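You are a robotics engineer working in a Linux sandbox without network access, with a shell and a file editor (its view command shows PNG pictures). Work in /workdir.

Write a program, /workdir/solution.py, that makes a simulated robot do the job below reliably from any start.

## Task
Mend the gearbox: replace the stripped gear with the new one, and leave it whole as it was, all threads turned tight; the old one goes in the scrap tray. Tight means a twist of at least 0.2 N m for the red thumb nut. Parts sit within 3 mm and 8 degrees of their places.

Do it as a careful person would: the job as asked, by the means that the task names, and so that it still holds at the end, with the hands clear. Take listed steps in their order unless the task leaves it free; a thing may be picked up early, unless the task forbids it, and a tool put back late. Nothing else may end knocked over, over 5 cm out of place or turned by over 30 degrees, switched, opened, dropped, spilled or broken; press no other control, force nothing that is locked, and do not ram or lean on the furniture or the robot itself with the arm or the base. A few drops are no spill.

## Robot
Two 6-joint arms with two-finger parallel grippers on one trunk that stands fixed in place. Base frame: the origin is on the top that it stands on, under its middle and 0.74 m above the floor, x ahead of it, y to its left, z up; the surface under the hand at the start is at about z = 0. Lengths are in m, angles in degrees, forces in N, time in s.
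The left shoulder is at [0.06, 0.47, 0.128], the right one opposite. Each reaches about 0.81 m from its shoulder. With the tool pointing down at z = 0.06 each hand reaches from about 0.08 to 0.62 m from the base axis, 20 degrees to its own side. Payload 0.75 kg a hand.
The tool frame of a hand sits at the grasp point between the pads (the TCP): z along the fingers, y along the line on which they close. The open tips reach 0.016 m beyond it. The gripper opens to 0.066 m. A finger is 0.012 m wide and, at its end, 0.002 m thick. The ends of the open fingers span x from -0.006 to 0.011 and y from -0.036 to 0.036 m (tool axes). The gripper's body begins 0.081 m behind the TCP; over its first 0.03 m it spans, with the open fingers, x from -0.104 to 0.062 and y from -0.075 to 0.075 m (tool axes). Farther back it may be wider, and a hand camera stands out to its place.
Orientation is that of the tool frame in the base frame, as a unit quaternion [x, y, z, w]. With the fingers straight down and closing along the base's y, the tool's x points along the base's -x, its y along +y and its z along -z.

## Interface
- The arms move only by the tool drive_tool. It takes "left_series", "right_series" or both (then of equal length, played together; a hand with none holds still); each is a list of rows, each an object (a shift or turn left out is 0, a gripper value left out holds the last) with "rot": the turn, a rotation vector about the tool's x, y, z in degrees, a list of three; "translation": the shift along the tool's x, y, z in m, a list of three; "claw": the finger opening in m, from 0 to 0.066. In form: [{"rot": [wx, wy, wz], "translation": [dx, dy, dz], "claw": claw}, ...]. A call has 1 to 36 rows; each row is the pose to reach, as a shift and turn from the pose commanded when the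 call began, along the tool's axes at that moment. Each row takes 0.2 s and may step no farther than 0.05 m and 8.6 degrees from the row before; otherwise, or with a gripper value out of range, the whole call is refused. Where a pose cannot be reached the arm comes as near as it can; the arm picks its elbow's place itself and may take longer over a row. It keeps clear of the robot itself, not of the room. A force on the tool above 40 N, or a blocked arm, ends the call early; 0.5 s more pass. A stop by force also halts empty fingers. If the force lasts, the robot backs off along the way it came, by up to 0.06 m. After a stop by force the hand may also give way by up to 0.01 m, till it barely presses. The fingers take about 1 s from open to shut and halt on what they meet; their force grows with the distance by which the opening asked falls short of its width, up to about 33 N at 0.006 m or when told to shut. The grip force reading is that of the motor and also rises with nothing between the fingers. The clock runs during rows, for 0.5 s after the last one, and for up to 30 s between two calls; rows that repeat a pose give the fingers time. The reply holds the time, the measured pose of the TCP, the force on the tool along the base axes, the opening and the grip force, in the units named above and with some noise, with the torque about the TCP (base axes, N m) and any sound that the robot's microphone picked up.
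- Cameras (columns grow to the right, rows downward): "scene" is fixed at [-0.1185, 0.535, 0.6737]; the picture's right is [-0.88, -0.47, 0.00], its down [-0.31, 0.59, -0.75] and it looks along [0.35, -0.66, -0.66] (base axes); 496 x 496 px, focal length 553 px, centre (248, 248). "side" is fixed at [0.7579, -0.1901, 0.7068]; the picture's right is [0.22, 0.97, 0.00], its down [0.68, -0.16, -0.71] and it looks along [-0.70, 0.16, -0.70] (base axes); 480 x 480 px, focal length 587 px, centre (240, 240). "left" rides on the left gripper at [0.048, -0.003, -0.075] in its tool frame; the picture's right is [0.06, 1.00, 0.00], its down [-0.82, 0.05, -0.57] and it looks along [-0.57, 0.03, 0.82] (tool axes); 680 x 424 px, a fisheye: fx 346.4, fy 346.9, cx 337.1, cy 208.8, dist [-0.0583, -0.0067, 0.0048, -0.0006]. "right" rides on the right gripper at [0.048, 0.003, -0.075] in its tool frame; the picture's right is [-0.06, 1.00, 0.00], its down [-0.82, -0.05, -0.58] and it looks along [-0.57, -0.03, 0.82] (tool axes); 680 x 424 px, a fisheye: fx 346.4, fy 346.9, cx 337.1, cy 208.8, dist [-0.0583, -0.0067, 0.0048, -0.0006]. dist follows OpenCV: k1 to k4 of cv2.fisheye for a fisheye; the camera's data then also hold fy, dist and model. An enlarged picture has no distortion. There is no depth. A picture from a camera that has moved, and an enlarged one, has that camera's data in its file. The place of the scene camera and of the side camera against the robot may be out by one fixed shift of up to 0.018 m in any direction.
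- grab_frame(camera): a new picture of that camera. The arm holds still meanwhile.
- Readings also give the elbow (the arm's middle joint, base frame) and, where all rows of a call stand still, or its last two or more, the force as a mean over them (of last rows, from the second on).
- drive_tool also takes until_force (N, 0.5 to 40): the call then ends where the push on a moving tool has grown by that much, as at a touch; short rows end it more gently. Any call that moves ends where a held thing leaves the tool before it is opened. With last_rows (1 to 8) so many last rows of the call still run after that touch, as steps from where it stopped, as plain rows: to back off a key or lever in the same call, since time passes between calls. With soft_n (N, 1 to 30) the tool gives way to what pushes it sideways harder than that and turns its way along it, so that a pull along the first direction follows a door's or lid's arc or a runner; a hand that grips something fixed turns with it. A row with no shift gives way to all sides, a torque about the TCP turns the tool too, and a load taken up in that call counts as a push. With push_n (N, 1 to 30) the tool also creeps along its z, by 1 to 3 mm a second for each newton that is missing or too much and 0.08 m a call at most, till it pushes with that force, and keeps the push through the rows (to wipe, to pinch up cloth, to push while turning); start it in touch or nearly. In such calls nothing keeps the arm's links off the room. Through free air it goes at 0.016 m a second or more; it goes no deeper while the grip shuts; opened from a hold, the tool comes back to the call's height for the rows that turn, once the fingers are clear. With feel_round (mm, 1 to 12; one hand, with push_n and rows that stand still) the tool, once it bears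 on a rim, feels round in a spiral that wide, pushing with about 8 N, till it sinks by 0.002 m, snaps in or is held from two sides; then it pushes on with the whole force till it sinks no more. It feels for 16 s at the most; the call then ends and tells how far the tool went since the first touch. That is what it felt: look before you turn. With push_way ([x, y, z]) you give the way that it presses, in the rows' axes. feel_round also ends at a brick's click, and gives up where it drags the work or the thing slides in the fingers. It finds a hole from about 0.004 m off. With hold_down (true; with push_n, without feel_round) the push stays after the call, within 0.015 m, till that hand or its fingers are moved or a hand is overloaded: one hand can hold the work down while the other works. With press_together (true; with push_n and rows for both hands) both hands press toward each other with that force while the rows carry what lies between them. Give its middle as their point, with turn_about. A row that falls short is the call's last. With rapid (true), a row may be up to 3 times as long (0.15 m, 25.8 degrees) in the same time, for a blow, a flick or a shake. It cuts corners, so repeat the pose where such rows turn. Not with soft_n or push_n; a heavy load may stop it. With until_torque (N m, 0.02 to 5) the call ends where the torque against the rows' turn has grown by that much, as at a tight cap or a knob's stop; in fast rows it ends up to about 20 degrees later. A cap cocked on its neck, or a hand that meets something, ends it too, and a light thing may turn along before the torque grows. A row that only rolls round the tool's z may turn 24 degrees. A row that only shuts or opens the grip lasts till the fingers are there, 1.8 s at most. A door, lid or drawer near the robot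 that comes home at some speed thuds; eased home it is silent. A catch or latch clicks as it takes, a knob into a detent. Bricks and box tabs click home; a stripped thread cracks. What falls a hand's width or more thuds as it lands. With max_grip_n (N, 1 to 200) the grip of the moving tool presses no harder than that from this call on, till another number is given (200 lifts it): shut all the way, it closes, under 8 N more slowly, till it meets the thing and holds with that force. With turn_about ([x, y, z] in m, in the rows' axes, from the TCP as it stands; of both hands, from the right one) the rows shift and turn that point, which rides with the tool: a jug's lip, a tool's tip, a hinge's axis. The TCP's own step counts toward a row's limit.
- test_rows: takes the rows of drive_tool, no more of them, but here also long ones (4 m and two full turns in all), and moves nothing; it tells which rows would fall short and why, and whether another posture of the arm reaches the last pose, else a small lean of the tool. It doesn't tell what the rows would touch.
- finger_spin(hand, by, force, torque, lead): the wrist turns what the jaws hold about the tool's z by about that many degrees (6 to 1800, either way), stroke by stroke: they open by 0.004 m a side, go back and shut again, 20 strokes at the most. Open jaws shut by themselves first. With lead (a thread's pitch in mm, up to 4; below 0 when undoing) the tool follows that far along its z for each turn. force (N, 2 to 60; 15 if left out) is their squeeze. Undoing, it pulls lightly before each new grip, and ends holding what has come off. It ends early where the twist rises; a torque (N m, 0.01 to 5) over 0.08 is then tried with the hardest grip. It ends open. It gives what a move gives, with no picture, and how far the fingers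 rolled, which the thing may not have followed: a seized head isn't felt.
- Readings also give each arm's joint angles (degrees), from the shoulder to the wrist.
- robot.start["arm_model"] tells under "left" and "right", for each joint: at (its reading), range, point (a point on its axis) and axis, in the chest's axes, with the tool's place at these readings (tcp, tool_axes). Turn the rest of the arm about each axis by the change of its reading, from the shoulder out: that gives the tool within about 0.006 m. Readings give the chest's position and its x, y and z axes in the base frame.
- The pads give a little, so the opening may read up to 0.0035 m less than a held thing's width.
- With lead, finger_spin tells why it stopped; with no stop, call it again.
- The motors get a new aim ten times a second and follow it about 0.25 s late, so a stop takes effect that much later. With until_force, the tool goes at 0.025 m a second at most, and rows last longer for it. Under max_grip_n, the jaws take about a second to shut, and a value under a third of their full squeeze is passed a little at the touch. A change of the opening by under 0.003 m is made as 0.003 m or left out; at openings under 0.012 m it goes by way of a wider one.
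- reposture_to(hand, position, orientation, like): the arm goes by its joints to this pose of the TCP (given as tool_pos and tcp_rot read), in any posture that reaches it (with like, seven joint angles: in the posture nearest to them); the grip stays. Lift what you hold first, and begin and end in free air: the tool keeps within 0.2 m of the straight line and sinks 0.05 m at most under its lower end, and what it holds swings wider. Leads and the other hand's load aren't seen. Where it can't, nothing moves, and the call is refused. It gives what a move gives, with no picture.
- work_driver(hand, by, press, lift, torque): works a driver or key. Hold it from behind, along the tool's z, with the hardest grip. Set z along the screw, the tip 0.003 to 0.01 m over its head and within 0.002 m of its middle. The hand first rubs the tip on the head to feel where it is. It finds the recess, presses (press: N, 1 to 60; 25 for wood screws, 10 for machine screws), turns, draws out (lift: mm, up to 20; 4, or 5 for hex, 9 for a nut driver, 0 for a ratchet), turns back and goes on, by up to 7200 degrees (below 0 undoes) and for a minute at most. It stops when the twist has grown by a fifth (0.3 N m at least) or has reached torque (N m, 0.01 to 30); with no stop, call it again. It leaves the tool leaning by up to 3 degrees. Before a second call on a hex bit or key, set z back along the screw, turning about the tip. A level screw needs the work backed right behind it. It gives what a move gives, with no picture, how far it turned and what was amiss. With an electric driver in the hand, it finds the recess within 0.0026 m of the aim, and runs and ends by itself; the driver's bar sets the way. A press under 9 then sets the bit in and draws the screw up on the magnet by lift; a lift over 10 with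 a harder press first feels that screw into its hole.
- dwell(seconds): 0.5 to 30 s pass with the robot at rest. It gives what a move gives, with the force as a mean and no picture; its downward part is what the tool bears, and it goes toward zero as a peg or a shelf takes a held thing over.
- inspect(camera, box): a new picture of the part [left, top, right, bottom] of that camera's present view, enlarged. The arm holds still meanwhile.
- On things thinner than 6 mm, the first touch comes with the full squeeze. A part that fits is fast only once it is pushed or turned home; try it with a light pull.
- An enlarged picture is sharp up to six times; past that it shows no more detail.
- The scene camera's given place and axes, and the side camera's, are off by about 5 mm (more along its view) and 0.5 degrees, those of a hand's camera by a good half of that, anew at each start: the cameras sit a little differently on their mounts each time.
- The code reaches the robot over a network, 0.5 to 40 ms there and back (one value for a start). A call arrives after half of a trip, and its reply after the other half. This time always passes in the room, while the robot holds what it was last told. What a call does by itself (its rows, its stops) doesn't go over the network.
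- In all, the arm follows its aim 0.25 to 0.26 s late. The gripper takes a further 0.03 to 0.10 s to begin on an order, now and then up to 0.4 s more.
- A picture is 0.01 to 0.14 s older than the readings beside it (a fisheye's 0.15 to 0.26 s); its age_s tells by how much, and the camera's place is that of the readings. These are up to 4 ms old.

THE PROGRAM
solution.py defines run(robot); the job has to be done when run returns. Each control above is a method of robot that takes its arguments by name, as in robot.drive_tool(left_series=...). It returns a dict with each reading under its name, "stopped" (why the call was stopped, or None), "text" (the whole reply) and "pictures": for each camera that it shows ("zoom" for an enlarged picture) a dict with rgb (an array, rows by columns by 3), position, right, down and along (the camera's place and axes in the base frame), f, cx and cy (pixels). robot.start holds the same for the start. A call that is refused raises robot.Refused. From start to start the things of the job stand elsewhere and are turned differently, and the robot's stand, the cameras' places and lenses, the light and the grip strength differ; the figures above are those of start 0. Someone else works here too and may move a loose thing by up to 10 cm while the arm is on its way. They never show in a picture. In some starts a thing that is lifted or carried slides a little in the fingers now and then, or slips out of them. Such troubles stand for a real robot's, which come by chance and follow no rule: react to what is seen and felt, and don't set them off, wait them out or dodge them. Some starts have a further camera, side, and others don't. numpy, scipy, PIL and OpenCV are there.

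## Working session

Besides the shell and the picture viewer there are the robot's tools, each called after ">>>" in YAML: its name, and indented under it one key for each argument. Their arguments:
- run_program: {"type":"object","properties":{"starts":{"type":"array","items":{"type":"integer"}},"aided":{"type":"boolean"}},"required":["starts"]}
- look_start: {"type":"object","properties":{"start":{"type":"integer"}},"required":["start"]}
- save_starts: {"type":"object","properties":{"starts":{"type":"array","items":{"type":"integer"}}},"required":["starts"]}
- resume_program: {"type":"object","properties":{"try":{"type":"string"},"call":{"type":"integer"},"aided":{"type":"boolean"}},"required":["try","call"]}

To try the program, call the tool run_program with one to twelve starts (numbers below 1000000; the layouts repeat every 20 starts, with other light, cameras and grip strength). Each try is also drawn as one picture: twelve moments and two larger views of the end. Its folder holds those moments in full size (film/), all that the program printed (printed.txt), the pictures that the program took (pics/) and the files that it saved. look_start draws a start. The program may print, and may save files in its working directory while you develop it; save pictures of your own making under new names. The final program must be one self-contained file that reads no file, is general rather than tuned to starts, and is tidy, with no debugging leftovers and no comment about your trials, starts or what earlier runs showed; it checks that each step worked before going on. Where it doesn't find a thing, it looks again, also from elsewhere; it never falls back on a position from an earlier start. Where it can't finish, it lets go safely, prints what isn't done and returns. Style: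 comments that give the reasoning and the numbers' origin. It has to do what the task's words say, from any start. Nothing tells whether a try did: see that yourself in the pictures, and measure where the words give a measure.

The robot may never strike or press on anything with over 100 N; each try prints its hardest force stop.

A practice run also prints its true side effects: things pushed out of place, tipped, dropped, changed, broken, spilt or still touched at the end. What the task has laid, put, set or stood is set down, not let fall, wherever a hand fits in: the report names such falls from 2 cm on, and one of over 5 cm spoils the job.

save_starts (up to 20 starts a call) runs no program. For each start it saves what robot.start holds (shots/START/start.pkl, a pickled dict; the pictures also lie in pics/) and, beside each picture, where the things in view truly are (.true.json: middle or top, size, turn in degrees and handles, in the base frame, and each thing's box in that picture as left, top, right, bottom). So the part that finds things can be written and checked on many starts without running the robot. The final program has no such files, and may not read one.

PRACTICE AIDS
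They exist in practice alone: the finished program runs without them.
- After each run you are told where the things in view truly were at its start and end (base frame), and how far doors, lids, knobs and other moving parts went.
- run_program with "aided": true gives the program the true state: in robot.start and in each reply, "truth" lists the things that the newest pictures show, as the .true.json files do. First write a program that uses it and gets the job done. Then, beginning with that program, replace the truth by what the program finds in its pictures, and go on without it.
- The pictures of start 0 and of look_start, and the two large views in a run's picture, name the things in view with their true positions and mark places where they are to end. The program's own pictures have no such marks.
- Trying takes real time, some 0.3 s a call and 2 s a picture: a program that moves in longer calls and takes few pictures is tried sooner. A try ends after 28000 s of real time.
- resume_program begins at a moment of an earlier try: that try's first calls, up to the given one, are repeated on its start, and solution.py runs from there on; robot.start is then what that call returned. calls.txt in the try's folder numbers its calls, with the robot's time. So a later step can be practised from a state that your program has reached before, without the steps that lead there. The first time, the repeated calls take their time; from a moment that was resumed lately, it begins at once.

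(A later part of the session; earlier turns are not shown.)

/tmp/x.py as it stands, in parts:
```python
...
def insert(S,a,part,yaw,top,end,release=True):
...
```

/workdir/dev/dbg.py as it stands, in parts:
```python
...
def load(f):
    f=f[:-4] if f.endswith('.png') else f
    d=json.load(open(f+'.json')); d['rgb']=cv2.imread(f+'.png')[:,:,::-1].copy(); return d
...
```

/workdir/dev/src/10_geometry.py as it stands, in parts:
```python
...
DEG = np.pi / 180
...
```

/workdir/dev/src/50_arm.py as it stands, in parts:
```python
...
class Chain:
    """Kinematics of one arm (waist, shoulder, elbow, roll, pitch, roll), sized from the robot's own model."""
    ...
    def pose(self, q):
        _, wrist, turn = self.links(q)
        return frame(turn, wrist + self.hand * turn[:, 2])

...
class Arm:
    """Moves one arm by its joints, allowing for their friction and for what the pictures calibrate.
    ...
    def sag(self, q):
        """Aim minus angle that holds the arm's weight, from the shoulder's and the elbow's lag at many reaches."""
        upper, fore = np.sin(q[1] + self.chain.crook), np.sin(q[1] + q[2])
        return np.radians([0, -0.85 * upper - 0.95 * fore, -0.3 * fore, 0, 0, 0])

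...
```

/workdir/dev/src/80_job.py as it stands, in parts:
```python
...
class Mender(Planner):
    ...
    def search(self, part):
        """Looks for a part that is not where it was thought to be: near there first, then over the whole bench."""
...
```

>>> run_program:
  starts: [1,2,3,4,7,8,9,10,11,12,15,16]

```text
start 1: the program ran to its end; ended at 1352 s after 589 calls; force stops 0; side effects: rg case was pushed out of place; picture: runs/027_start1/film.png
truly, at the start (base frame, m): new gear middle [0.083, -0.117, 0.011], turned 14.0 degrees; middle gear middle [0.15, 0.048, 0.042], turned -90.0 degrees; output gear middle [0.15, 0.012, 0.053], turned -90.0 degrees; bearing bridge middle [0.15, 0.05, 0.07], turned -90.0 degrees; red thumb nut middle [0.15, 0.134, 0.081], turned -90.0 degrees; red thumb nut middle [0.15, -0.034, 0.081], turned -90.0 degrees; stripped gear middle [0.15, 0.084, 0.031], turned -90.0 degrees; scrap tray top [0.093, 0.277, 0.004], turned -73.0 degrees; parts bin middle [0.4, -0.5, 0.043], turned -88.0 degrees; hex bolt middle [0.388, -0.466, 0.009], turned -90.0 degrees; hex bolt middle [0.41, -0.466, 0.009], turned -86.0 degrees; hex bolt middle [0.369, -0.53, 0.009], turned -87.0 degrees; hex bolt middle [0.476, -0.464, 0.009], turned -89.0 degrees; limit switch middle [0.325, 0.56, 0.013], turned -93.0 degrees; limit switch middle [0.384, 0.56, 0.013], turned -94.0 degrees; scrap tray middle [0.093, 0.277, 0.015], turned -73.0 degrees
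truly, at the end (base frame, m): new gear middle [0.135, -0.012, 0.036], turned -43.0 degrees; middle gear middle [0.107, -0.035, 0.044], turned -144.0 degrees; output gear middle [0.078, -0.058, 0.053], turned -132.0 degrees; bearing bridge middle [0.104, -0.033, 0.072], turned -139.0 degrees; red thumb nut middle [0.166, 0.023, 0.094], turned 166.0 degrees; red thumb nut middle [0.038, -0.086, 0.083], turned -70.0 degrees; stripped gear middle [0.109, 0.282, 0.015], turned -113.0 degrees; scrap tray top [0.093, 0.277, 0.004], turned -73.0 degrees; hex bolt middle [0.388, -0.466, 0.009], turned -90.0 degrees; parts bin middle [0.4, -0.5, 0.043], turned -88.0 degrees; hex bolt middle [0.369, -0.53, 0.009], turned -87.0 degrees; hex bolt middle [0.41, -0.466, 0.009], turned -86.0 degrees; limit switch middle [0.384, 0.56, 0.013], turned -94.0 degrees; parts bin middle [0.4, 0.6, 0.043], turned -92.0 degrees; hex bolt middle [0.476, -0.464, 0.009], turned -89.0 degrees; scrap tray middle [0.093, 0.277, 0.015], turned -73.0 degrees
[177] TROUBLE the bridge is still fast
[190] TROUBLE the bridge is still fast
[338] TROUBLE the middle gear is not where it was
[399] TROUBLE the bridge needs another grip
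[417] TROUBLE the bridge needs another grip
DONE
cpu 42

start 2: the program ran to its end; ended at 951 s after 580 calls; force stops 0; side effects: none; picture: runs/027_start2/film.png
truly, at the start (base frame, m): new gear middle [0.307, -0.239, 0.011], turned 139.0 degrees; middle gear middle [0.2, -0.052, 0.042], turned -90.0 degrees; output gear middle [0.2, -0.088, 0.053], turned -90.0 degrees; bearing bridge middle [0.2, -0.05, 0.07], turned -90.0 degrees; red thumb nut middle [0.2, 0.034, 0.081], turned -90.0 degrees; red thumb nut middle [0.2, -0.134, 0.081], turned -90.0 degrees; stripped gear middle [0.2, -0.016, 0.031], turned -90.0 degrees; scrap tray top [0.209, 0.219, 0.004], turned -57.0 degrees; leaflet middle [0.464, -0.039, 0.133], turned -90.0 degrees; gearbox case middle [0.231, -0.05, 0.05], turned -90.0 degrees; scrap tray middle [0.209, 0.219, 0.015], turned -57.0 degrees; parts bin middle [0.45, 0.5, 0.043], turned -92.0 degrees
truly, at the end (base frame, m): new gear middle [0.19, -0.025, 0.037], turned 178.0 degrees; middle gear middle [0.195, -0.061, 0.048], turned -92.0 degrees; output gear middle [0.199, -0.096, 0.06], turned -93.0 degrees; bearing bridge middle [0.197, -0.059, 0.076], turned -84.0 degrees; red thumb nut middle [0.189, 0.026, 0.088], turned 177.0 degrees; red thumb nut middle [0.206, -0.141, 0.093], turned 101.0 degrees; stripped gear middle [0.214, 0.22, 0.015], turned -75.0 degrees; scrap tray top [0.209, 0.219, 0.004], turned -57.0 degrees; parts bin middle [0.45, 0.5, 0.043], turned -92.0 degrees; scrap tray middle [0.209, 0.219, 0.015], turned -57.0 degrees; parts bin middle [0.45, -0.6, 0.043], turned -88.0 degrees
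[182] TROUBLE the output gear is still fast
[194] TROUBLE the output gear is still fast
[226] TROUBLE the middle gear is still fast
[238] TROUBLE the middle gear is still fast
[250] TROUBLE the middle gear is still fast
[262] TROUBLE the middle gear is still fast
[274] TROUBLE the middle gear is still fast
[286] TROUBLE the middle gear is still fast
[298] TROUBLE the middle gear is still fast
DONE
cpu 44

start 3: the program ran to its end; ended at 380 s after 186 calls; force stops 3, the hardest at 40 N; side effects: rg bridge is still touched; picture: runs/027_start3/film.png
truly, at the start (base frame, m): new gear middle [0.249, -0.145, 0.011], turned -93.0 degrees; middle gear middle [0.25, 0.048, 0.042], turned -90.0 degrees; output gear middle [0.25, 0.012, 0.053], turned -90.0 degrees; bearing bridge middle [0.25, 0.05, 0.07], turned -90.0 degrees; red thumb nut middle [0.25, 0.134, 0.081], turned -90.0 degrees; red thumb nut middle [0.25, -0.034, 0.081], turned -90.0 degrees; stripped gear middle [0.25, 0.084, 0.031], turned -90.0 degrees; scrap tray top [0.27, 0.26, 0.004], turned -105.0 degrees; gearbox case middle [0.281, 0.05, 0.05], turned -90.0 degrees; leaflet middle [0.487, 0.028, 0.133], turned -93.0 degrees; scrap tray middle [0.27, 0.26, 0.015], turned -105.0 degrees; parts bin middle [0.5, 0.6, 0.043], turned -92.0 degrees; limit switch middle [0.428, 0.645, 0.013], turned -90.0 degrees
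truly, at the end (base frame, m): new gear middle [0.249, -0.145, 0.011], turned -93.0 degrees; middle gear middle [0.25, 0.048, 0.042], turned -90.0 degrees; output gear middle [0.25, 0.012, 0.053], turned -90.0 degrees; bearing bridge middle [0.118, 0.262, 0.005], turned -120.0 degrees; red thumb nut middle [0.159, 0.141, 0.008], turned 54.0 degrees; red thumb nut middle [0.158, -0.039, 0.008], turned 84.0 degrees; stripped gear middle [0.25, 0.084, 0.031], turned -90.0 degrees; scrap tray top [0.27, 0.26, 0.004], turned -105.0 degrees; scrap tray middle [0.27, 0.26, 0.015], turned -105.0 degrees; gearbox case middle [0.281, 0.05, 0.05], turned -90.0 degrees; hex bolt middle [0.469, -0.53, 0.009], turned -87.0 degrees; hex bolt middle [0.487, -0.467, 0.009], turned -90.0 degrees; parts bin middle [0.5, -0.5, 0.043], turned -88.0 degrees; hex bolt middle [0.51, -0.466, 0.009], turned -86.0 degrees; hex bolt middle [0.576, -0.464, 0.009], turned -89.0 degrees; leaflet middle [0.487, 0.028, 0.133], turned -93.0 degrees
[137] TROUBLE the second nut is still fast
[172] TROUBLE the left hand was stopped in row 9 (left hand): the force on the tool passed its limit at 40 N (the readings are from after the stop); the commanded pose is now the measured one
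[179] TROUBLE the left hand was stopped in row 9 (left hand): the force on the tool passed its limit at 40 N (the readings are from after the stop); the commanded pose is now the measured one
[186] TROUBLE the left hand was stopped in row 9 (left hand): the force on the tool passed its limit at 40 N (the readings are from after the stop); the commanded pose is now the measured one
[186] TROUBLE no place for the bridge
[186] TROUBLE no place for the bridge
[186] TROUBLE no place for the bridge
[186] TROUBLE no place for the bridge
[186] TROUBLE no place for the bridge
[186] TROUBLE the bridge could not be put in its place
[186] Traceback (most recent call last):
  File "solution.py", line 1631, in run
    try: M.mend(); builtins.print('DONE')
         ~~~~~~^^
  File "solution.py", line 1546, in mend
    action(*arguments)
    ~~~~~~^^^^^^^^^^^^
  File "solution.py", line 1453, in bring
    raise Trouble(f"the {part.name} could not be put in its place")
<run_path>.Trouble: the bridge could not be put in its place

cpu 28

start 4: the program ran to its end; ended at 15 s after 14 calls; force stops 0; side effects: none; picture: runs/027_start4/film.png
truly, at the start (base frame, m): new gear middle [0.295, -0.184, 0.011], turned -100.0 degrees; middle gear middle [0.3, -0.002, 0.042], turned -90.0 degrees; output gear middle [0.3, -0.038, 0.053], turned -90.0 degrees; bearing bridge middle [0.3, 0.0, 0.07], turned -90.0 degrees; red thumb nut middle [0.3, 0.084, 0.081], turned -90.0 degrees; red thumb nut middle [0.3, -0.084, 0.081], turned -90.0 degrees; stripped gear middle [0.3, 0.034, 0.031], turned -90.0 degrees; scrap tray top [0.324, 0.216, 0.004], turned -68.0 degrees; scrap tray middle [0.324, 0.216, 0.015], turned -68.0 degrees; gearbox case middle [0.331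, 0.0, 0.05], turned -90.0 degrees; leaflet middle [0.561, 0.115, 0.133], turned -91.0 degrees
truly, at the end (base frame, m): new gear middle [0.295, -0.184, 0.011], turned -100.0 degrees; middle gear middle [0.3, -0.002, 0.042], turned -90.0 degrees; output gear middle [0.3, -0.038, 0.053], turned -90.0 degrees; bearing bridge middle [0.3, 0.0, 0.07], turned -90.0 degrees; red thumb nut middle [0.3, 0.084, 0.081], turned -90.0 degrees; red thumb nut middle [0.3, -0.084, 0.081], turned -90.0 degrees; stripped gear middle [0.3, 0.034, 0.031], turned -90.0 degrees; scrap tray top [0.324, 0.216, 0.004], turned -68.0 degrees; scrap tray middle [0.324, 0.216, 0.015], turned -68.0 degrees; gearbox case middle [0.331, 0.0, 0.05], turned -90.0 degrees
[14] TROUBLE the gearbox was not found
[14] Traceback (most recent call last):
  File "solution.py", line 1631, in run
    try: M.mend(); builtins.print('DONE')
         ~~~~~~^^
  File "solution.py", line 1546, in mend
    action(*arguments)
    ~~~~~~^^^^^^^^^^^^
  File "solution.py", line 1280, in survey
    raise Trouble("the gearbox was not found")
<run_path>.Trouble: the gearbox was not found

cpu 3

start 7: the program ran to its end; ended at 428 s after 151 calls; force stops 0; side effects: none; picture: runs/027_start7/film.png
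truly, at the start (base frame, m): new gear middle [0.088, -0.306, 0.011], turned 105.0 degrees; middle gear middle [0.15, -0.052, 0.042], turned -90.0 degrees; output gear middle [0.15, -0.088, 0.053], turned -90.0 degrees; bearing bridge middle [0.15, -0.05, 0.07], turned -90.0 degrees; red thumb nut middle [0.15, 0.034, 0.081], turned -90.0 degrees; red thumb nut middle [0.15, -0.134, 0.081], turned -90.0 degrees; stripped gear middle [0.15, -0.016, 0.031], turned -90.0 degrees; scrap tray top [0.131, 0.163, 0.004], turned -76.0 degrees; leaflet middle [0.375, -0.102, 0.133], turned -85.0 degrees; gearbox case middle [0.181, -0.05, 0.05], turned -90.0 degrees; scrap tray middle [0.131, 0.163, 0.015], turned -76.0 degrees; parts bin middle [0.4, -0.6, 0.043], turned -88.0 degrees; hex bolt middle [0.369, -0.63, 0.009], turned -87.0 degrees
truly, at the end (base frame, m): new gear middle [0.088, -0.306, 0.011], turned 105.0 degrees; middle gear middle [0.161, -0.073, 0.049], turned -56.0 degrees; output gear middle [0.181, -0.103, 0.06], turned -56.0 degrees; bearing bridge middle [0.16, -0.071, 0.077], turned -56.0 degrees; red thumb nut middle [0.257, 0.143, 0.008], turned -49.0 degrees; red thumb nut middle [0.207, -0.141, 0.092], turned 2.0 degrees; stripped gear middle [0.141, -0.043, 0.038], turned -56.0 degrees; scrap tray top [0.131, 0.163, 0.004], turned -76.0 degrees; gearbox case middle [0.186, -0.054, 0.057], turned -56.0 degrees; leaflet middle [0.375, -0.102, 0.133], turned -85.0 degrees; limit switch middle [0.328, 0.545, 0.013], turned -90.0 degrees; parts bin middle [0.4, 0.5, 0.043], turned -92.0 degrees; scrap tray middle [0.131, 0.163, 0.015], turned -76.0 degrees
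[148] TROUBLE the second nut is not where it was
[151] TROUBLE no hand can take the second nut
[151] TROUBLE no hand can take the second nut
[151] TROUBLE no hand can take the second nut
[151] TROUBLE no hand can take the second nut
[151] TROUBLE no hand can take the second nut
[151] TROUBLE no hand can take the second nut
[151] TROUBLE no hand can take the second nut
[151] TROUBLE the second nut could not be put in its place
[151] Traceback (most recent call last):
  File "solution.py", line 1631, in run
    try: M.mend(); builtins.print('DONE')
         ~~~~~~^^
  File "solution.py", line 1546, in mend
    action(*arguments)
    ~~~~~~^^^^^^^^^^^^
  File "solution.py", line 1522, in take_off
    self.bring(nut, self.parking_sites)
    ~~~~~~~~~~^^^^^^^^^^^^^^^^^^^^^^^^^
  File "solution.py", line 1453, in bring
    raise Trouble(f"the {part.name} could not be put in its place")
<run_path>.Trouble: the second nut could not be put in its place

cpu 45

start 8: the program ran to its end; ended at 458 s after 188 calls; force stops 2, the hardest at 43 N; side effects: rg bridge is still touched; picture: runs/027_start8/film.png
truly, at the start (base frame, m): new gear middle [0.032, -0.095, 0.011], turned -27.0 degrees; middle gear middle [0.15, -0.052, 0.042], turned -90.0 degrees; output gear middle [0.15, -0.088, 0.053], turned -90.0 degrees; bearing bridge middle [0.15, -0.05, 0.07], turned -90.0 degrees; red thumb nut middle [0.15, 0.034, 0.081], turned -90.0 degrees; red thumb nut middle [0.15, -0.134, 0.081], turned -90.0 degrees; stripped gear middle [0.15, -0.016, 0.031], turned -90.0 degrees; scrap tray top [0.159, 0.248, 0.004], turned -125.0 degrees; leaflet middle [0.377, -0.105, 0.133], turned -90.0 degrees; scrap tray middle [0.159, 0.248, 0.015], turned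 -125.0 degrees; gearbox case middle [0.181, -0.05, 0.05], turned -90.0 degrees; parts bin middle [0.4, 0.5, 0.043], turned -92.0 degrees; limit switch middle [0.328, 0.545, 0.013], turned -90.0 degrees
truly, at the end (base frame, m): new gear middle [0.032, -0.095, 0.011], turned -27.0 degrees; middle gear middle [0.15, -0.053, 0.042], turned -90.0 degrees; output gear middle [0.15, -0.089, 0.053], turned -90.0 degrees; bearing bridge middle [0.065, -0.258, 0.005], turned -44.0 degrees; red thumb nut middle [0.221, 0.141, 0.008], turned 101.0 degrees; red thumb nut middle [0.142, -0.242, 0.008], turned 86.0 degrees; stripped gear middle [0.15, -0.017, 0.031], turned -90.0 degrees; scrap tray top [0.159, 0.248, 0.004], turned -125.0 degrees; gearbox case middle [0.181, -0.05, 0.05], turned -90.0 degrees; limit switch middle [0.328, 0.545, 0.013], turned -90.0 degrees; parts bin middle [0.4, 0.5, 0.043], turned -92.0 degrees; scrap tray middle [0.159, 0.248, 0.015], turned -125.0 degrees; leaflet middle [0.377, -0.105, 0.133], turned -90.0 degrees
[181] TROUBLE the right hand was stopped in row 8 (right hand): the force on the tool passed its limit at 43 N (the readings are from after the stop); the commanded pose is now the measured one
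[188] TROUBLE the right hand was stopped in row 9 (right hand): the force on the tool passed its limit at 42 N (the readings are from after the stop); the commanded pose is now the measured one
[188] TROUBLE no place for the bridge
[188] TROUBLE no place for the bridge
[188] TROUBLE no place for the bridge
[188] TROUBLE no place for the bridge
[188] TROUBLE no place for the bridge
[188] TROUBLE no place for the bridge
[188] TROUBLE the bridge could not be put in its place
[188] Traceback (most recent call last):
  File "solution.py", line 1631, in run
    try: M.mend(); builtins.print('DONE')
         ~~~~~~^^
  File "solution.py", line 1546, in mend
    action(*arguments)
    ~~~~~~^^^^^^^^^^^^
  File "solution.py", line 1453, in bring
    raise Trouble(f"the {part.name} could not be put in its place")
<run_path>.Trouble: the bridge could not be put in its place

cpu 27

start 9: the program ran to its end; ended at 829 s after 478 calls; force stops 0; side effects: none; picture: runs/027_start9/film.png
truly, at the start (base frame, m): new gear middle [0.186, -0.323, 0.011], turned 93.0 degrees; middle gear middle [0.2, -0.102, 0.042], turned -90.0 degrees; output gear middle [0.2, -0.138, 0.053], turned -90.0 degrees; bearing bridge middle [0.2, -0.1, 0.07], turned -90.0 degrees; red thumb nut middle [0.2, -0.016, 0.081], turned -90.0 degrees; red thumb nut middle [0.2, -0.184, 0.081], turned -90.0 degrees; stripped gear middle [0.2, -0.066, 0.031], turned -90.0 degrees; scrap tray top [0.175, 0.174, 0.004], turned -93.0 degrees; gearbox case middle [0.231, -0.1, 0.05], turned -90.0 degrees; leaflet middle [0.451, -0.12, 0.133], turned -94.0 degrees; scrap tray middle [0.175, 0.174, 0.015], turned -93.0 degrees
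truly, at the end (base frame, m): new gear middle [0.2, -0.066, 0.031], turned 119.0 degrees; middle gear middle [0.2, -0.102, 0.042], turned -95.0 degrees; output gear middle [0.2, -0.138, 0.053], turned -53.0 degrees; bearing bridge middle [0.2, -0.1, 0.07], turned -91.0 degrees; red thumb nut middle [0.2, -0.016, 0.081], turned 39.0 degrees; red thumb nut middle [0.2, -0.184, 0.086], turned 4.0 degrees; stripped gear middle [0.174, 0.175, 0.015], turned 157.0 degrees; scrap tray top [0.175, 0.174, 0.004], turned -93.0 degrees; parts bin middle [0.45, 0.45, 0.043], turned -92.0 degrees; parts bin middle [0.45, -0.65, 0.043], turned -88.0 degrees; scrap tray middle [0.175, 0.174, 0.015], turned -93.0 degrees; hex bolt middle [0.419, -0.68, 0.009], turned -87.0 degrees; leaflet middle [0.451, -0.12, 0.133], turned -94.0 degrees; gearbox case middle [0.231, -0.1, 0.05], turned -90.0 degrees
DONE
cpu 35

start 10: the program ran to its end; ended at 541 s after 306 calls; force stops 0; side effects: none; picture: runs/027_start10/film.png
truly, at the start (base frame, m): new gear middle [0.391, -0.213, 0.011], turned 148.0 degrees; middle gear middle [0.35, -0.052, 0.042], turned -90.0 degrees; output gear middle [0.35, -0.088, 0.053], turned -90.0 degrees; bearing bridge middle [0.35, -0.05, 0.07], turned -90.0 degrees; red thumb nut middle [0.35, 0.034, 0.081], turned -90.0 degrees; red thumb nut middle [0.35, -0.134, 0.081], turned -90.0 degrees; stripped gear middle [0.35, -0.016, 0.031], turned -90.0 degrees; scrap tray top [0.306, 0.227, 0.004], turned -72.0 degrees; scrap tray middle [0.306, 0.227, 0.015], turned -72.0 degrees; gearbox case middle [0.381, -0.05, 0.05], turned -90.0 degrees; leaflet middle [0.605, -0.066, 0.133], turned -90.0 degrees
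truly, at the end (base frame, m): new gear middle [0.391, -0.213, 0.011], turned 148.0 degrees; middle gear middle [0.35, -0.052, 0.042], turned -90.0 degrees; output gear middle [0.35, -0.089, 0.053], turned -87.0 degrees; bearing bridge middle [0.202, -0.042, 0.005], turned -119.0 degrees; red thumb nut middle [0.261, 0.098, 0.008], turned 85.0 degrees; red thumb nut middle [0.243, -0.143, 0.008], turned 85.0 degrees; stripped gear middle [0.35, -0.016, 0.031], turned -90.0 degrees; scrap tray top [0.306, 0.227, 0.004], turned -72.0 degrees; gearbox case middle [0.381, -0.05, 0.05], turned -90.0 degrees; leaflet middle [0.605, -0.066, 0.133], turned -90.0 degrees; scrap tray middle [0.306, 0.227, 0.015], turned -72.0 degrees; parts bin middle [0.6, 0.5, 0.043], turned -92.0 degrees
[86] TROUBLE the first nut is still fast
[157] TROUBLE the second nut is still fast
[168] TROUBLE the second nut is still fast
[220] TROUBLE the output gear is still fast
[232] TROUBLE the output gear is still fast
[245] TROUBLE the output gear is still fast
[257] TROUBLE the output gear is still fast
[270] TROUBLE the output gear is still fast
[282] TROUBLE the output gear is still fast
[294] TROUBLE the output gear is still fast
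[306] TROUBLE the output gear is still fast
[306] TROUBLE the output gear could not be put in its place
[306] Traceback (most recent call last):
  File "solution.py", line 1631, in run
    try: M.mend(); builtins.print('DONE')
         ~~~~~~^^
  File "solution.py", line 1546, in mend
    action(*arguments)
    ~~~~~~^^^^^^^^^^^^
  File "solution.py", line 1453, in bring
    raise Trouble(f"the {part.name} could not be put in its place")
<run_path>.Trouble: the output gear could not be put in its place

cpu 30

start 11: the program ran to its end; ended at 761 s after 334 calls; force stops 1, the hardest at 41 N; side effects: rg case is still touched; picture: runs/027_start11/film.png
truly, at the start (base frame, m): new gear middle [0.183, -0.276, 0.011], turned -41.0 degrees; middle gear middle [0.15, -0.052, 0.042], turned -90.0 degrees; output gear middle [0.15, -0.088, 0.053], turned -90.0 degrees; bearing bridge middle [0.15, -0.05, 0.07], turned -90.0 degrees; red thumb nut middle [0.15, 0.034, 0.081], turned -90.0 degrees; red thumb nut middle [0.15, -0.134, 0.081], turned -90.0 degrees; stripped gear middle [0.15, -0.016, 0.031], turned -90.0 degrees; scrap tray top [0.094, 0.231, 0.004], turned -59.0 degrees; leaflet middle [0.386, 0.005, 0.133], turned -93.0 degrees; gearbox case middle [0.181, -0.05, 0.05], turned -90.0 degrees; scrap tray middle [0.094, 0.231, 0.015], turned -59.0 degrees
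truly, at the end (base frame, m): new gear middle [0.183, -0.276, 0.011], turned -41.0 degrees; middle gear middle [0.364, -0.319, 0.011], turned -30.0 degrees; output gear middle [0.265, -0.32, 0.011], turned -60.0 degrees; bearing bridge middle [0.063, -0.219, 0.005], turned -60.0 degrees; red thumb nut middle [0.202, 0.14, 0.008], turned -4.0 degrees; red thumb nut middle [0.264, -0.24, 0.008], turned -111.0 degrees; stripped gear middle [0.15, -0.015, 0.032], turned -90.0 degrees; scrap tray top [0.094, 0.231, 0.004], turned -59.0 degrees; gearbox case middle [0.181, -0.05, 0.051], turned -90.0 degrees; leaflet middle [0.386, 0.005, 0.133], turned -93.0 degrees; scrap tray middle [0.094, 0.231, 0.015], turned -59.0 degrees; parts bin middle [0.4, -0.6, 0.043], turned -88.0 degrees; hex bolt middle [0.369, -0.63, 0.009], turned -87.0 degrees
[194] TROUBLE the right hand was stopped in row 9 (right hand): the force on the tool passed its limit at 41 N (the readings are from after the stop); the commanded pose is now the measured one
[257] TROUBLE the fingers do not get down round the stripped gear
[268] TROUBLE the fingers do not get down round the stripped gear
[278] TROUBLE the fingers do not get down round the stripped gear
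[288] TROUBLE the fingers do not get down round the stripped gear
[302] TROUBLE the fingers do not get down round the stripped gear
[313] TROUBLE the fingers do not get down round the stripped gear
[322] TROUBLE the fingers do not get down round the stripped gear
[334] TROUBLE the fingers do not get down round the stripped gear
[334] TROUBLE the stripped gear could not be put in its place
[334] Traceback (most recent call last):
  File "solution.py", line 1631, in run
    try: M.mend(); builtins.print('DONE')
         ~~~~~~^^
  File "solution.py", line 1546, in mend
    action(*arguments)
    ~~~~~~^^^^^^^^^^^^
  File "solution.py", line 1453, in bring
    raise Trouble(f"the {part.name} could not be put in its place")
<run_path>.Trouble: the stripped gear could not be put in its place

cpu 30

start 12: the program ran to its end; ended at 870 s after 385 calls; force stops 1, the hardest at 51 N; side effects: none; picture: runs/027_start12/film.png
truly, at the start (base frame, m): new gear middle [0.12, -0.255, 0.011], turned 164.0 degrees; middle gear middle [0.1, -0.102, 0.042], turned -90.0 degrees; output gear middle [0.1, -0.138, 0.053], turned -90.0 degrees; bearing bridge middle [0.1, -0.1, 0.07], turned -90.0 degrees; red thumb nut middle [0.1, -0.016, 0.081], turned -90.0 degrees; red thumb nut middle [0.1, -0.184, 0.081], turned -90.0 degrees; stripped gear middle [0.1, -0.066, 0.031], turned -90.0 degrees; scrap tray top [0.182, 0.135, 0.004], turned -96.0 degrees; parts bin middle [0.35, 0.45, 0.043], turned -92.0 degrees; limit switch middle [0.422, 0.405, 0.013], turned -89.0 degrees; limit switch middle [0.334, 0.409, 0.013], turned -94.0 degrees; limit switch middle [0.278, 0.495, 0.013], turned -90.0 degrees; limit switch middle [0.275, 0.41, 0.013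], turned -93.0 degrees; leaflet middle [0.36, -0.117, 0.133], turned -91.0 degrees; hex bolt middle [0.337, -0.616, 0.009], turned -90.0 degrees; hex bolt middle [0.36, -0.616, 0.009], turned -86.0 degrees
truly, at the end (base frame, m): new gear middle [0.1, -0.065, 0.031], turned 163.0 degrees; middle gear middle [0.1, -0.102, 0.042], turned 171.0 degrees; output gear middle [0.06, -0.319, 0.011], turned -121.0 degrees; bearing bridge middle [0.241, -0.418, 0.005], turned 105.0 degrees; red thumb nut middle [0.2, -0.281, 0.008], turned 129.0 degrees; red thumb nut middle [0.141, -0.338, 0.008], turned -140.0 degrees; stripped gear middle [0.181, 0.136, 0.015], turned 180.0 degrees; scrap tray top [0.182, 0.135, 0.004], turned -96.0 degrees; limit switch middle [0.278, 0.495, 0.013], turned -90.0 degrees; parts bin middle [0.35, 0.45, 0.043], turned -92.0 degrees; gearbox case middle [0.131, -0.1, 0.05], turned -90.0 degrees; leaflet middle [0.36, -0.117, 0.133], turned -91.0 degrees; scrap tray middle [0.182, 0.135, 0.015], turned -96.0 degrees; hex bolt middle [0.337, -0.616, 0.009], turned -90.0 degrees; hex bolt middle [0.36, -0.616, 0.009], turned -86.0 degrees; parts bin middle [0.35, -0.65, 0.043], turned -88.0 degrees
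[346] TROUBLE the fingers do not get down round the output gear
[357] TROUBLE the fingers do not get down round the output gear
[371] TROUBLE the fingers do not get down round the output gear
[373] TROUBLE the right hand fell short of its place
[376] TROUBLE the right hand fell short of its place
[379] TROUBLE the right hand fell short of its place
[382] TROUBLE the right hand was stopped in row 10 (right hand): the force on the tool passed its limit at 51 N (the readings are from after the stop); the commanded pose is now the measured one
[385] TROUBLE the right hand fell short of its place
[385] TROUBLE the output gear could not be put in its place
[385] Traceback (most recent call last):
  File "solution.py", line 1631, in run
    try: M.mend(); builtins.print('DONE')
         ~~~~~~^^
  File "solution.py", line 1546, in mend
    action(*arguments)
    ~~~~~~^^^^^^^^^^^^
  File "solution.py", line 1453, in bring
    raise Trouble(f"the {part.name} could not be put in its place")
<run_path>.Trouble: the output gear could not be put in its place

cpu 29

start 15: the program ran to its end; ended at 789 s after 460 calls; force stops 0; side effects: none; picture: runs/027_start15/film.png
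truly, at the start (base frame, m): new gear middle [0.326, -0.243, 0.011], turned 85.0 degrees; middle gear middle [0.3, 0.048, 0.042], turned -90.0 degrees; output gear middle [0.3, 0.012, 0.053], turned -90.0 degrees; bearing bridge middle [0.3, 0.05, 0.07], turned -90.0 degrees; red thumb nut middle [0.3, 0.134, 0.081], turned -90.0 degrees; red thumb nut middle [0.3, -0.034, 0.081], turned -90.0 degrees; stripped gear middle [0.3, 0.084, 0.031], turned -90.0 degrees; scrap tray top [0.218, 0.332, 0.004], turned -59.0 degrees; leaflet middle [0.531, 0.028, 0.133], turned -91.0 degrees; gearbox case middle [0.331, 0.05, 0.05], turned -90.0 degrees; scrap tray middle [0.218, 0.332, 0.015], turned -59.0 degrees
truly, at the end (base frame, m): new gear middle [0.3, 0.084, 0.031], turned -53.0 degrees; middle gear middle [0.3, 0.048, 0.042], turned -76.0 degrees; output gear middle [0.3, 0.012, 0.053], turned -83.0 degrees; bearing bridge middle [0.3, 0.049, 0.07], turned -90.0 degrees; red thumb nut middle [0.3, 0.134, 0.081], turned 70.0 degrees; red thumb nut middle [0.3, -0.034, 0.086], turned 76.0 degrees; stripped gear middle [0.219, 0.331, 0.015], turned -76.0 degrees; scrap tray top [0.218, 0.332, 0.004], turned -59.0 degrees; scrap tray middle [0.218, 0.332, 0.015], turned -59.0 degrees; hex bolt middle [0.519, -0.53, 0.009], turned -87.0 degrees; hex bolt middle [0.537, -0.467, 0.009], turned -90.0 degrees; parts bin middle [0.55, -0.5, 0.043], turned -88.0 degrees; limit switch middle [0.478, 0.645, 0.013], turned -90.0 degrees; hex bolt middle [0.56, -0.466, 0.009], turned -86.0 degrees; parts bin middle [0.55, 0.6, 0.043], turned -92.0 degrees; gearbox case middle [0.331, 0.05, 0.05], turned -90.0 degrees
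DONE
cpu 36

start 16: the program ran to its end; ended at 999 s after 534 calls; force stops 0; side effects: rg case was pushed out of place; picture: runs/027_start16/film.png
truly, at the start (base frame, m): new gear middle [0.135, -0.064, 0.011], turned 120.0 degrees; middle gear middle [0.25, -0.002, 0.042], turned -90.0 degrees; output gear middle [0.25, -0.038, 0.053], turned -90.0 degrees; bearing bridge middle [0.25, 0.0, 0.07], turned -90.0 degrees; red thumb nut middle [0.25, 0.084, 0.081], turned -90.0 degrees; red thumb nut middle [0.25, -0.084, 0.081], turned -90.0 degrees; stripped gear middle [0.25, 0.034, 0.031], turned -90.0 degrees; scrap tray top [0.258, 0.302, 0.004], turned -73.0 degrees; leaflet middle [0.515, -0.076, 0.133], turned -90.0 degrees; gearbox case middle [0.281, 0.0, 0.05], turned -90.0 degrees; scrap tray middle [0.258, 0.302, 0.015], turned -73.0 degrees; limit switch middle [0.425, 0.51, 0.013], turned -93.0 degrees
truly, at the end (base frame, m): new gear middle [0.265, -0.016, 0.038], turned 5.0 degrees; middle gear middle [0.249, -0.048, 0.049], turned -130.0 degrees; output gear middle [0.232, -0.08, 0.06], turned -137.0 degrees; bearing bridge middle [0.249, -0.047, 0.077], turned -119.0 degrees; red thumb nut middle [0.289, 0.028, 0.089], turned 102.0 degrees; red thumb nut middle [0.209, -0.12, 0.094], turned -88.0 degrees; stripped gear middle [0.259, 0.301, 0.015], turned -60.0 degrees; scrap tray top [0.258, 0.302, 0.004], turned -73.0 degrees; scrap tray middle [0.258, 0.302, 0.015], turned -73.0 degrees; limit switch middle [0.428, 0.595, 0.013], turned -90.0 degrees; hex bolt middle [0.487, -0.517, 0.009], turned -90.0 degrees; parts bin middle [0.5, -0.55, 0.043], turned -88.0 degrees; hex bolt middle [0.51, -0.516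, 0.009], turned -86.0 degrees; parts bin middle [0.5, 0.55, 0.043], turned -92.0 degrees; hex bolt middle [0.576, -0.514, 0.009], turned -89.0 degrees
[181] TROUBLE the output gear is still fast
[215] TROUBLE the middle gear is still fast
[249] TROUBLE the stripped gear is still fast
[264] TROUBLE the stripped gear is still fast
DONE
cpu 38
```

```bash
cd /workdir; head -c 600 runs/027_start10/calls.txt; echo; ls runs/027_start10 | head -30 | tr '\n' ' '; ls runs/027_start10/film runs/027_start10/pics | head -24 | tr '\n' ' '; grep -v "^     v" runs/027_start9/log.txt | tail -42
```

```text
1 0.8 s reposture_to
2 3.8 s drive_tool
3 4.8 s dwell
4 4.8 s grab_frame
5 6.8 s drive_tool
6 7.9 s dwell
7 7.9 s grab_frame
8 8.7 s reposture_to
9 11.1 s drive_tool
10 12.1 s dwell
11 12.1 s grab_frame
12 14.1 s drive_tool
13 15.2 s dwell
14 15.2 s grab_frame
15 25.4 s drive_tool
16 29.2 s drive_tool
17 30.2 s dwell
18 30.3 s grab_frame
19 34.5 s drive_tool
20 35.6 s dwell
21 35.6 s grab_frame
22 40.5 s drive_tool
23 41.6 s dwell
24 41.6 s grab_frame
25 46.6 s drive_tool
26 51.0 s drive_tool
27 52.1 s dwell
28 52.1 s grab_frame
29 55.4 s drive_tool
30 56.4 s dwell
31 56.5 s grab_frame
32 61.3
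calls.txt ck_01.pkl ck_02.pkl ck_03.pkl ck_04.pkl ck_end.pkl film film.png log.txt map.png moves.pkl pics printed.txt solution.py v004.jpg v007.jpg v011.jpg v014.jpg v018.jpg v021.jpg v024.jpg v028.jpg v031.jpg v034.jpg v038.jpg v076.jpg v089.jpg v098.jpg v105.jpg v110.jpg runs/027_start10/film: 00_0s.png 01_35s.png 02_61s.png 03_91s.png 04_117s.png 05_149s.png 06_186s.png 07_236s.png 08_294s.png 09_363s.png 10_457s.png 11_541s.png  runs/027_start10/pics: 000_left.json 000_left.png 000_right.json 000_right.png 000_scene.json 000_scene.png 000_side.json 000_side.png 004_left.json [395 713]      step 0.07 0.0262 16
[397 717]    stroke -0.09 0.0262 11 True
[398 717]      step 0.09 0.0262 10
[400 723]    stroke 0.01 0.0 0 False
[402 729]    stroke 0.04 0.0262 0 False
[404 734]    stroke 0.01 0.0262 0 False
[406 739]    stroke 0.0 0.0262 0 False
[408 744]    stroke -0.33 0.0262 20 True
[409 744]      step 0.38 0.0259 19
[410 745]      step 0.49 0.0262 18
[415 750] nut at 0.07234827043900474
[415 750] CK 12 call 415 t 749.6
[415 750] take second nut None
[424 764] put_on second nut right
[434 779] let_go second nut right
[439 784] tighten second nut None
[446 795]    stroke 0.08 0.0251 0 False
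[448 800]    stroke -0.16 0.0246 8 True
[449 801]      step 0.15 0.0246 7
[450 802]      step 0.17 0.0246 6
[451 802]      step 0.21 0.0246 5
[452 803]      step 0.19 0.0246 4
[453 804]      step 0.27 0.0246 3
[454 804]      step 0.29 0.0246 2
[455 805]      step 0.29 0.0246 1
[456 806]      step 0.39 0.0246 0
[458 810]    stroke -0.16 0.0246 21 True
[459 811]      step 0.23 0.0246 20
[460 812]      step 0.24 0.0246 19
[461 812]      step 0.29 0.0246 18
[462 813]      step 0.27 0.0246 17
[463 814]      step 0.34 0.0246 16
[464 814]      step 0.33 0.0246 15
[465 815]      step 0.35 0.0246 14
[466 816]      step 0.34 0.0246 13
[467 817]      step 0.4 0.0246 12
[468 817]      step 0.36 0.0246 11
[469 818]      step 0.35 0.0246 10
[470 819]      step 0.45 0.0246 9
[475 824] nut at 0.07872178878073627
[475 824] CK 13 call 475 t 823.5
[478 829] CK 14 call 478 t 829.3
```

```bash
cd /workdir; cat > dev/mv.py <<'E'
# mv.py run first last : prints the moves (drive_tool calls) with aim/actual tool positions as read
import sys; sys.path.insert(0,'/workdir/dev')
exec(open('/workdir/dev/dbg.py').read())
import re
d=glob.glob('/workdir/runs/'+sys.argv[1]+'*')[0] if '_' not in sys.argv[1] else '/workdir/runs/'+sys.argv[1]; a,b=int(sys.argv[2]),int(sys.argv[3])
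S=int(re.search(r'start(\d+)',d).group(1))%20
st=pickle.load(open(f'/workdir/shots/{S}/start.pkl','rb')); C={s:Chain(st,s) for s in('left','right')}
L=pickle.load(open(d+'/moves.pkl','rb'))
ns=[int(l.split()[0]) for l in open(d+'/calls.txt') if 'drive_tool' in l][-len(L):]
np.set_printoptions(precision=1,suppress=True,linewidth=220)
for n,(side,path,q,f,t,w,stop,*_) in zip(ns,L):
    if a<=n<=b:
        P=C[side].pose(q); A=C[side].pose(path[-1]); A0=C[side].pose(path[-1]-Arm.sag(type('a',(),{'chain':C[side]}),q))
        print(n,side[0],len(path)-1,'at',P[:3,3]*1e3,'aim-sag',(A0[:3,3]-P[:3,3])*1e3,'lag',(path[-1]-q)/DEG,'F',f,'T',np.round(t*100).astype(int),'w%.1f'%(w*1e3),'y%.0f l%.0f'%(np.degrees(np.arctan2(-P[0,1],P[1,1])),np.degrees(np.arccos(-P[2,2]))),(stop or '')[:30])
E
python3 dev/mv.py 027_start9 424 462; cat runs/027_start9/log.txt | grep -A3 "put_on second"
```

```text
424 r 1 at [ 258.3 -282.6   17.7] aim-sag [-2.1 -1.7 -4.7] lag [ 0.  -0.   0.   0.  -0.2  0.1] F [0.3 0.1 3.3] T [-1  8 -1] w25.9 y41 l0 
425 r 7 at [ 259.4 -282.2  125.5] aim-sag [-0.4  0.8  5.6] lag [ 0.1 -1.9 -0.4  0.   0.1  0.1] F [ 0.4  0.8 -6.4] T [ 15 -12   1] w25.9 y41 l1 
426 r 10 at [ 199.7 -186.7  120.9] aim-sag [-1.9 -0.7 -7.5] lag [ 0.2 -0.1  0.2  0.  -0.4  0. ] F [0.3 0.8 4.1] T [-21  11  -1] w25.9 y63 l0 
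429 r 5 at [ 198.8 -185.8  112.8] aim-sag [-1.6 -1.7 -0.2] lag [ 0.2 -1.5  0.3 -0.1 -0.3  0.5] F [3.5 6.8 1. ] T [-20  15   2] w25.9 y60 l1 
430 r 3 at [ 197.4 -186.4  111.4] aim-sag [-0.9 -1.5  1.1] lag [ 0.1 -1.5  0.1 -0.1 -0.1  0.6] F [3.8 6.9 0.6] T [-17  15   0] w25.9 y60 l1 
431 r 3 at [ 197.  -187.3  112. ] aim-sag [2.  1.9 5.4] lag [-0.1 -1.5 -0.8 -0.1  0.1  0.2] F [-0.8  1.3 -5.7] T [17 -5 -1] w25.9 y59 l0 
432 r 3 at [ 198.2 -186.4  112.6] aim-sag [2.  3.  3.8] lag [-0.1 -1.3 -0.7 -0.1 -0.3 -0.2] F [-1.4 -1.4 -4.2] T [-14   4  -1] w25.9 y59 l1 
433 r 10 at [ 197.4 -186.9   99.9] aim-sag [-1.  -1.3 -6.9] lag [ 0.1 -0.1  0.2 -0.  -0.4 -0.1] F [0.4 1.3 3.7] T [-26   8  -6] w25.9 y59 l1 
434 r 5 at [ 197.8 -186.8   97.1] aim-sag [ -0.5  -2.1 -10. ] lag [-0.1  0.3  0.4 -0.  -0.8 -0. ] F [-1.  -0.6 16.5] T [-20  21  -3] w25.9 y59 l1 
435 r 1 at [ 197.8 -186.8   97.1] aim-sag [-0.4 -1.5 -5.6] lag [-0.  -0.2  0.1 -0.  -0.2 -0. ] F [0.6 1.1 8.6] T [-2 17 -6] w25.9 y59 l1 
436 r 1 at [ 198.2 -187.3   96.7] aim-sag [-0.8 -1.  -5.2] lag [-0.1 -0.3  0.   0.2 -0.2  0. ] F [0.8 1.  3.3] T [-20  16  -1] w37.8 y60 l1 
437 r 8 at [ 198.5 -187.6  130.3] aim-sag [0.4 1.8 6.5] lag [ 0.  -1.8 -0.7  0.   0.1  0.1] F [ 0.3  1.9 -5.7] T [ 18 -13  -5] w37.8 y59 l0 
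440 r 5 at [ 199.6 -185.7  123.5] aim-sag [-1.1 -0.6 -7.2] lag [-0.   0.1  0.   0.2 -0.2 -0.1] F [0.3 0.4 4.4] T [-21  12   2] w37.8 y63 l0 
443 r 3 at [ 199.3 -185.8  114. ] aim-sag [-0.5 -0.6 -7.5] lag [-0.   0.1 -0.   0.1 -0.3 -0.1] F [-0.5 -0.3  4.2] T [-23   3  -2] w37.8 y63 l0 
444 r 8 at [ 199.7 -184.9   93.6] aim-sag [-1.  -1.6 -7.1] lag [-0.   0.   0.1  0.1 -0.2 -0.1] F [0.5 0.1 3.5] T [-24   6   2] w37.8 y63 l0 
445 r 4 at [ 199.5 -185.4   91.5] aim-sag [-0.8 -1.1 -5. ] lag [-0.1 -0.2 -0.2  0.2  0.  -0.4] F [0.6 0.8 3.2] T [-4 -2  1] w37.8 y153 l0 
446 r 9 at [ 199.3 -185.1   90.7] aim-sag [-0.6 -1.3 -4.2] lag [ 0.1 -0.3 -0.1 -0.2  0.   1.2] F [1.7 2.8 1.8] T [-12 -11   8] w25.1 y-26 l0 
447 r 9 at [ 198.9 -185.6   90.1] aim-sag [-0.2 -0.8 -3.6] lag [ 0.  -0.4 -0.2 -0.1  0.  -0.7] F [-0.3  0.6  0.7] T [-9 -1  2] w38.1 y152 l0 
448 r 9 at [ 199.4 -185.3   90. ] aim-sag [-0.7 -1.2 -3.5] lag [ 0.1 -0.4 -0.2 -0.1  0.1 56.8] F [0.9 1.3 0.7] T [ -7  15 -16] w24.6 y30 l0 stopped in row 8 (right hand):
449 r 1 at [ 199.2 -185.3   90. ] aim-sag [-0.5 -1.2 -3.5] lag [ 0.1 -0.4 -0.2 -0.1  0.1  2.1] F [-0.8 -1.6  0. ] T [ 26 -16  15] w24.6 y27 l0 
450 r 1 at [ 199.2 -185.3   89.9] aim-sag [-0.5 -1.2 -3.4] lag [ 0.  -0.4 -0.2 -0.1  0.1  2.1] F [-0.5 -0.6  0.5] T [ 10 -10  17] w24.6 y20 l0 
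451 r 1 at [ 199.2 -185.3   89.9] aim-sag [-0.5 -1.2 -3.4] lag [ 0.1 -0.5 -0.2 -0.2  0.1  2.3] F [-0.4 -1.1  1.2] T [ 11 -10  21] w24.6 y13 l1 
452 r 1 at [ 199.1 -185.3   89.9] aim-sag [-0.4 -1.2 -3.4] lag [ 0.  -0.4 -0.2 -0.1  0.1  2.3] F [-0.8 -0.5 -0.1] T [16  5 19] w24.6 y5 l1 
453 r 1 at [ 199.1 -185.2   89.9] aim-sag [-0.4 -1.3 -3.4] lag [ 0.  -0.5 -0.2 -0.1  0.1  2.7] F [-0.9 -1.6 -0.8] T [23  9 27] w24.6 y-2 l1 
454 r 1 at [ 199.1 -185.2   89.9] aim-sag [-0.4 -1.3 -3.4] lag [ 0.1 -0.4 -0.2 -0.2  0.1  2.9] F [-0.2 -0.2 -0.8] T [28  9 29] w24.6 y-9 l1 
455 r 1 at [ 199.  -185.1   89.9] aim-sag [-0.3 -1.4 -3.4] lag [ 0.1 -0.5 -0.2 -0.2  0.1  2.9] F [-1.  -1.4 -0.3] T [38  4 29] w24.6 y-17 l1 
456 r 1 at [ 199.  -185.1   90. ] aim-sag [-0.3 -1.4 -3.5] lag [ 0.  -0.4 -0.2 -0.2  0.1  3.3] F [-1.4 -2.6 -0.6] T [53 -3 39] w24.6 y-24 l1 
457 r 9 at [ 199.4 -185.2   90.1] aim-sag [-0.7 -1.3 -3.6] lag [ 0.  -0.4 -0.2 -0.1  0.1  0.4] F [-0.4 -0.9  0.2] T [-6  8 -3] w37.5 y153 l0 
458 r 9 at [ 199.8 -184.8   90.2] aim-sag [-1.1 -1.7 -3.7] lag [  0.   -0.4  -0.1   0.    0.2 160. ] F [-1.8 -2.   0.2] T [  8 -17 -16] w24.6 y133 l0 stopped in row 4 (right hand):
459 r 1 at [ 199.2 -184.6   90. ] aim-sag [-0.5 -1.8 -3.5] lag [-0.1 -0.5 -0.1  0.   0.2  2.3] F [-0.8 -1.5  0.1] T [16 -5 23] w24.6 y125 l0 
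460 r 1 at [ 199.2 -184.6   90. ] aim-sag [-0.5 -1.9 -3.5] lag [-0.1 -0.5 -0.1 -0.   0.2  2.5] F [0.7 1.6 0.9] T [ 1 -4 24] w24.6 y118 l0 
461 r 1 at [ 199.3 -184.6   90. ] aim-sag [-0.6 -1.8 -3.5] lag [-0.1 -0.5 -0.1  0.   0.2  2.7] F [-1.4 -2.8  1. ] T [ 21 -14  29] w24.6 y111 l0 
462 r 1 at [ 199.3 -184.6   90. ] aim-sag [-0.6 -1.9 -3.5] lag [-0.1 -0.5 -0.1  0.   0.2  2.7] F [ 2.2  2.2 -0.5] T [-7 -3 27] w24.6 y103 l0 
[424 764] put_on second nut right
     v428 right [(0.66, 61), (0.98, 257)]
[434 779] let_go second nut right
     v439 right [(0.99, 274), (0.73, 80)]
```

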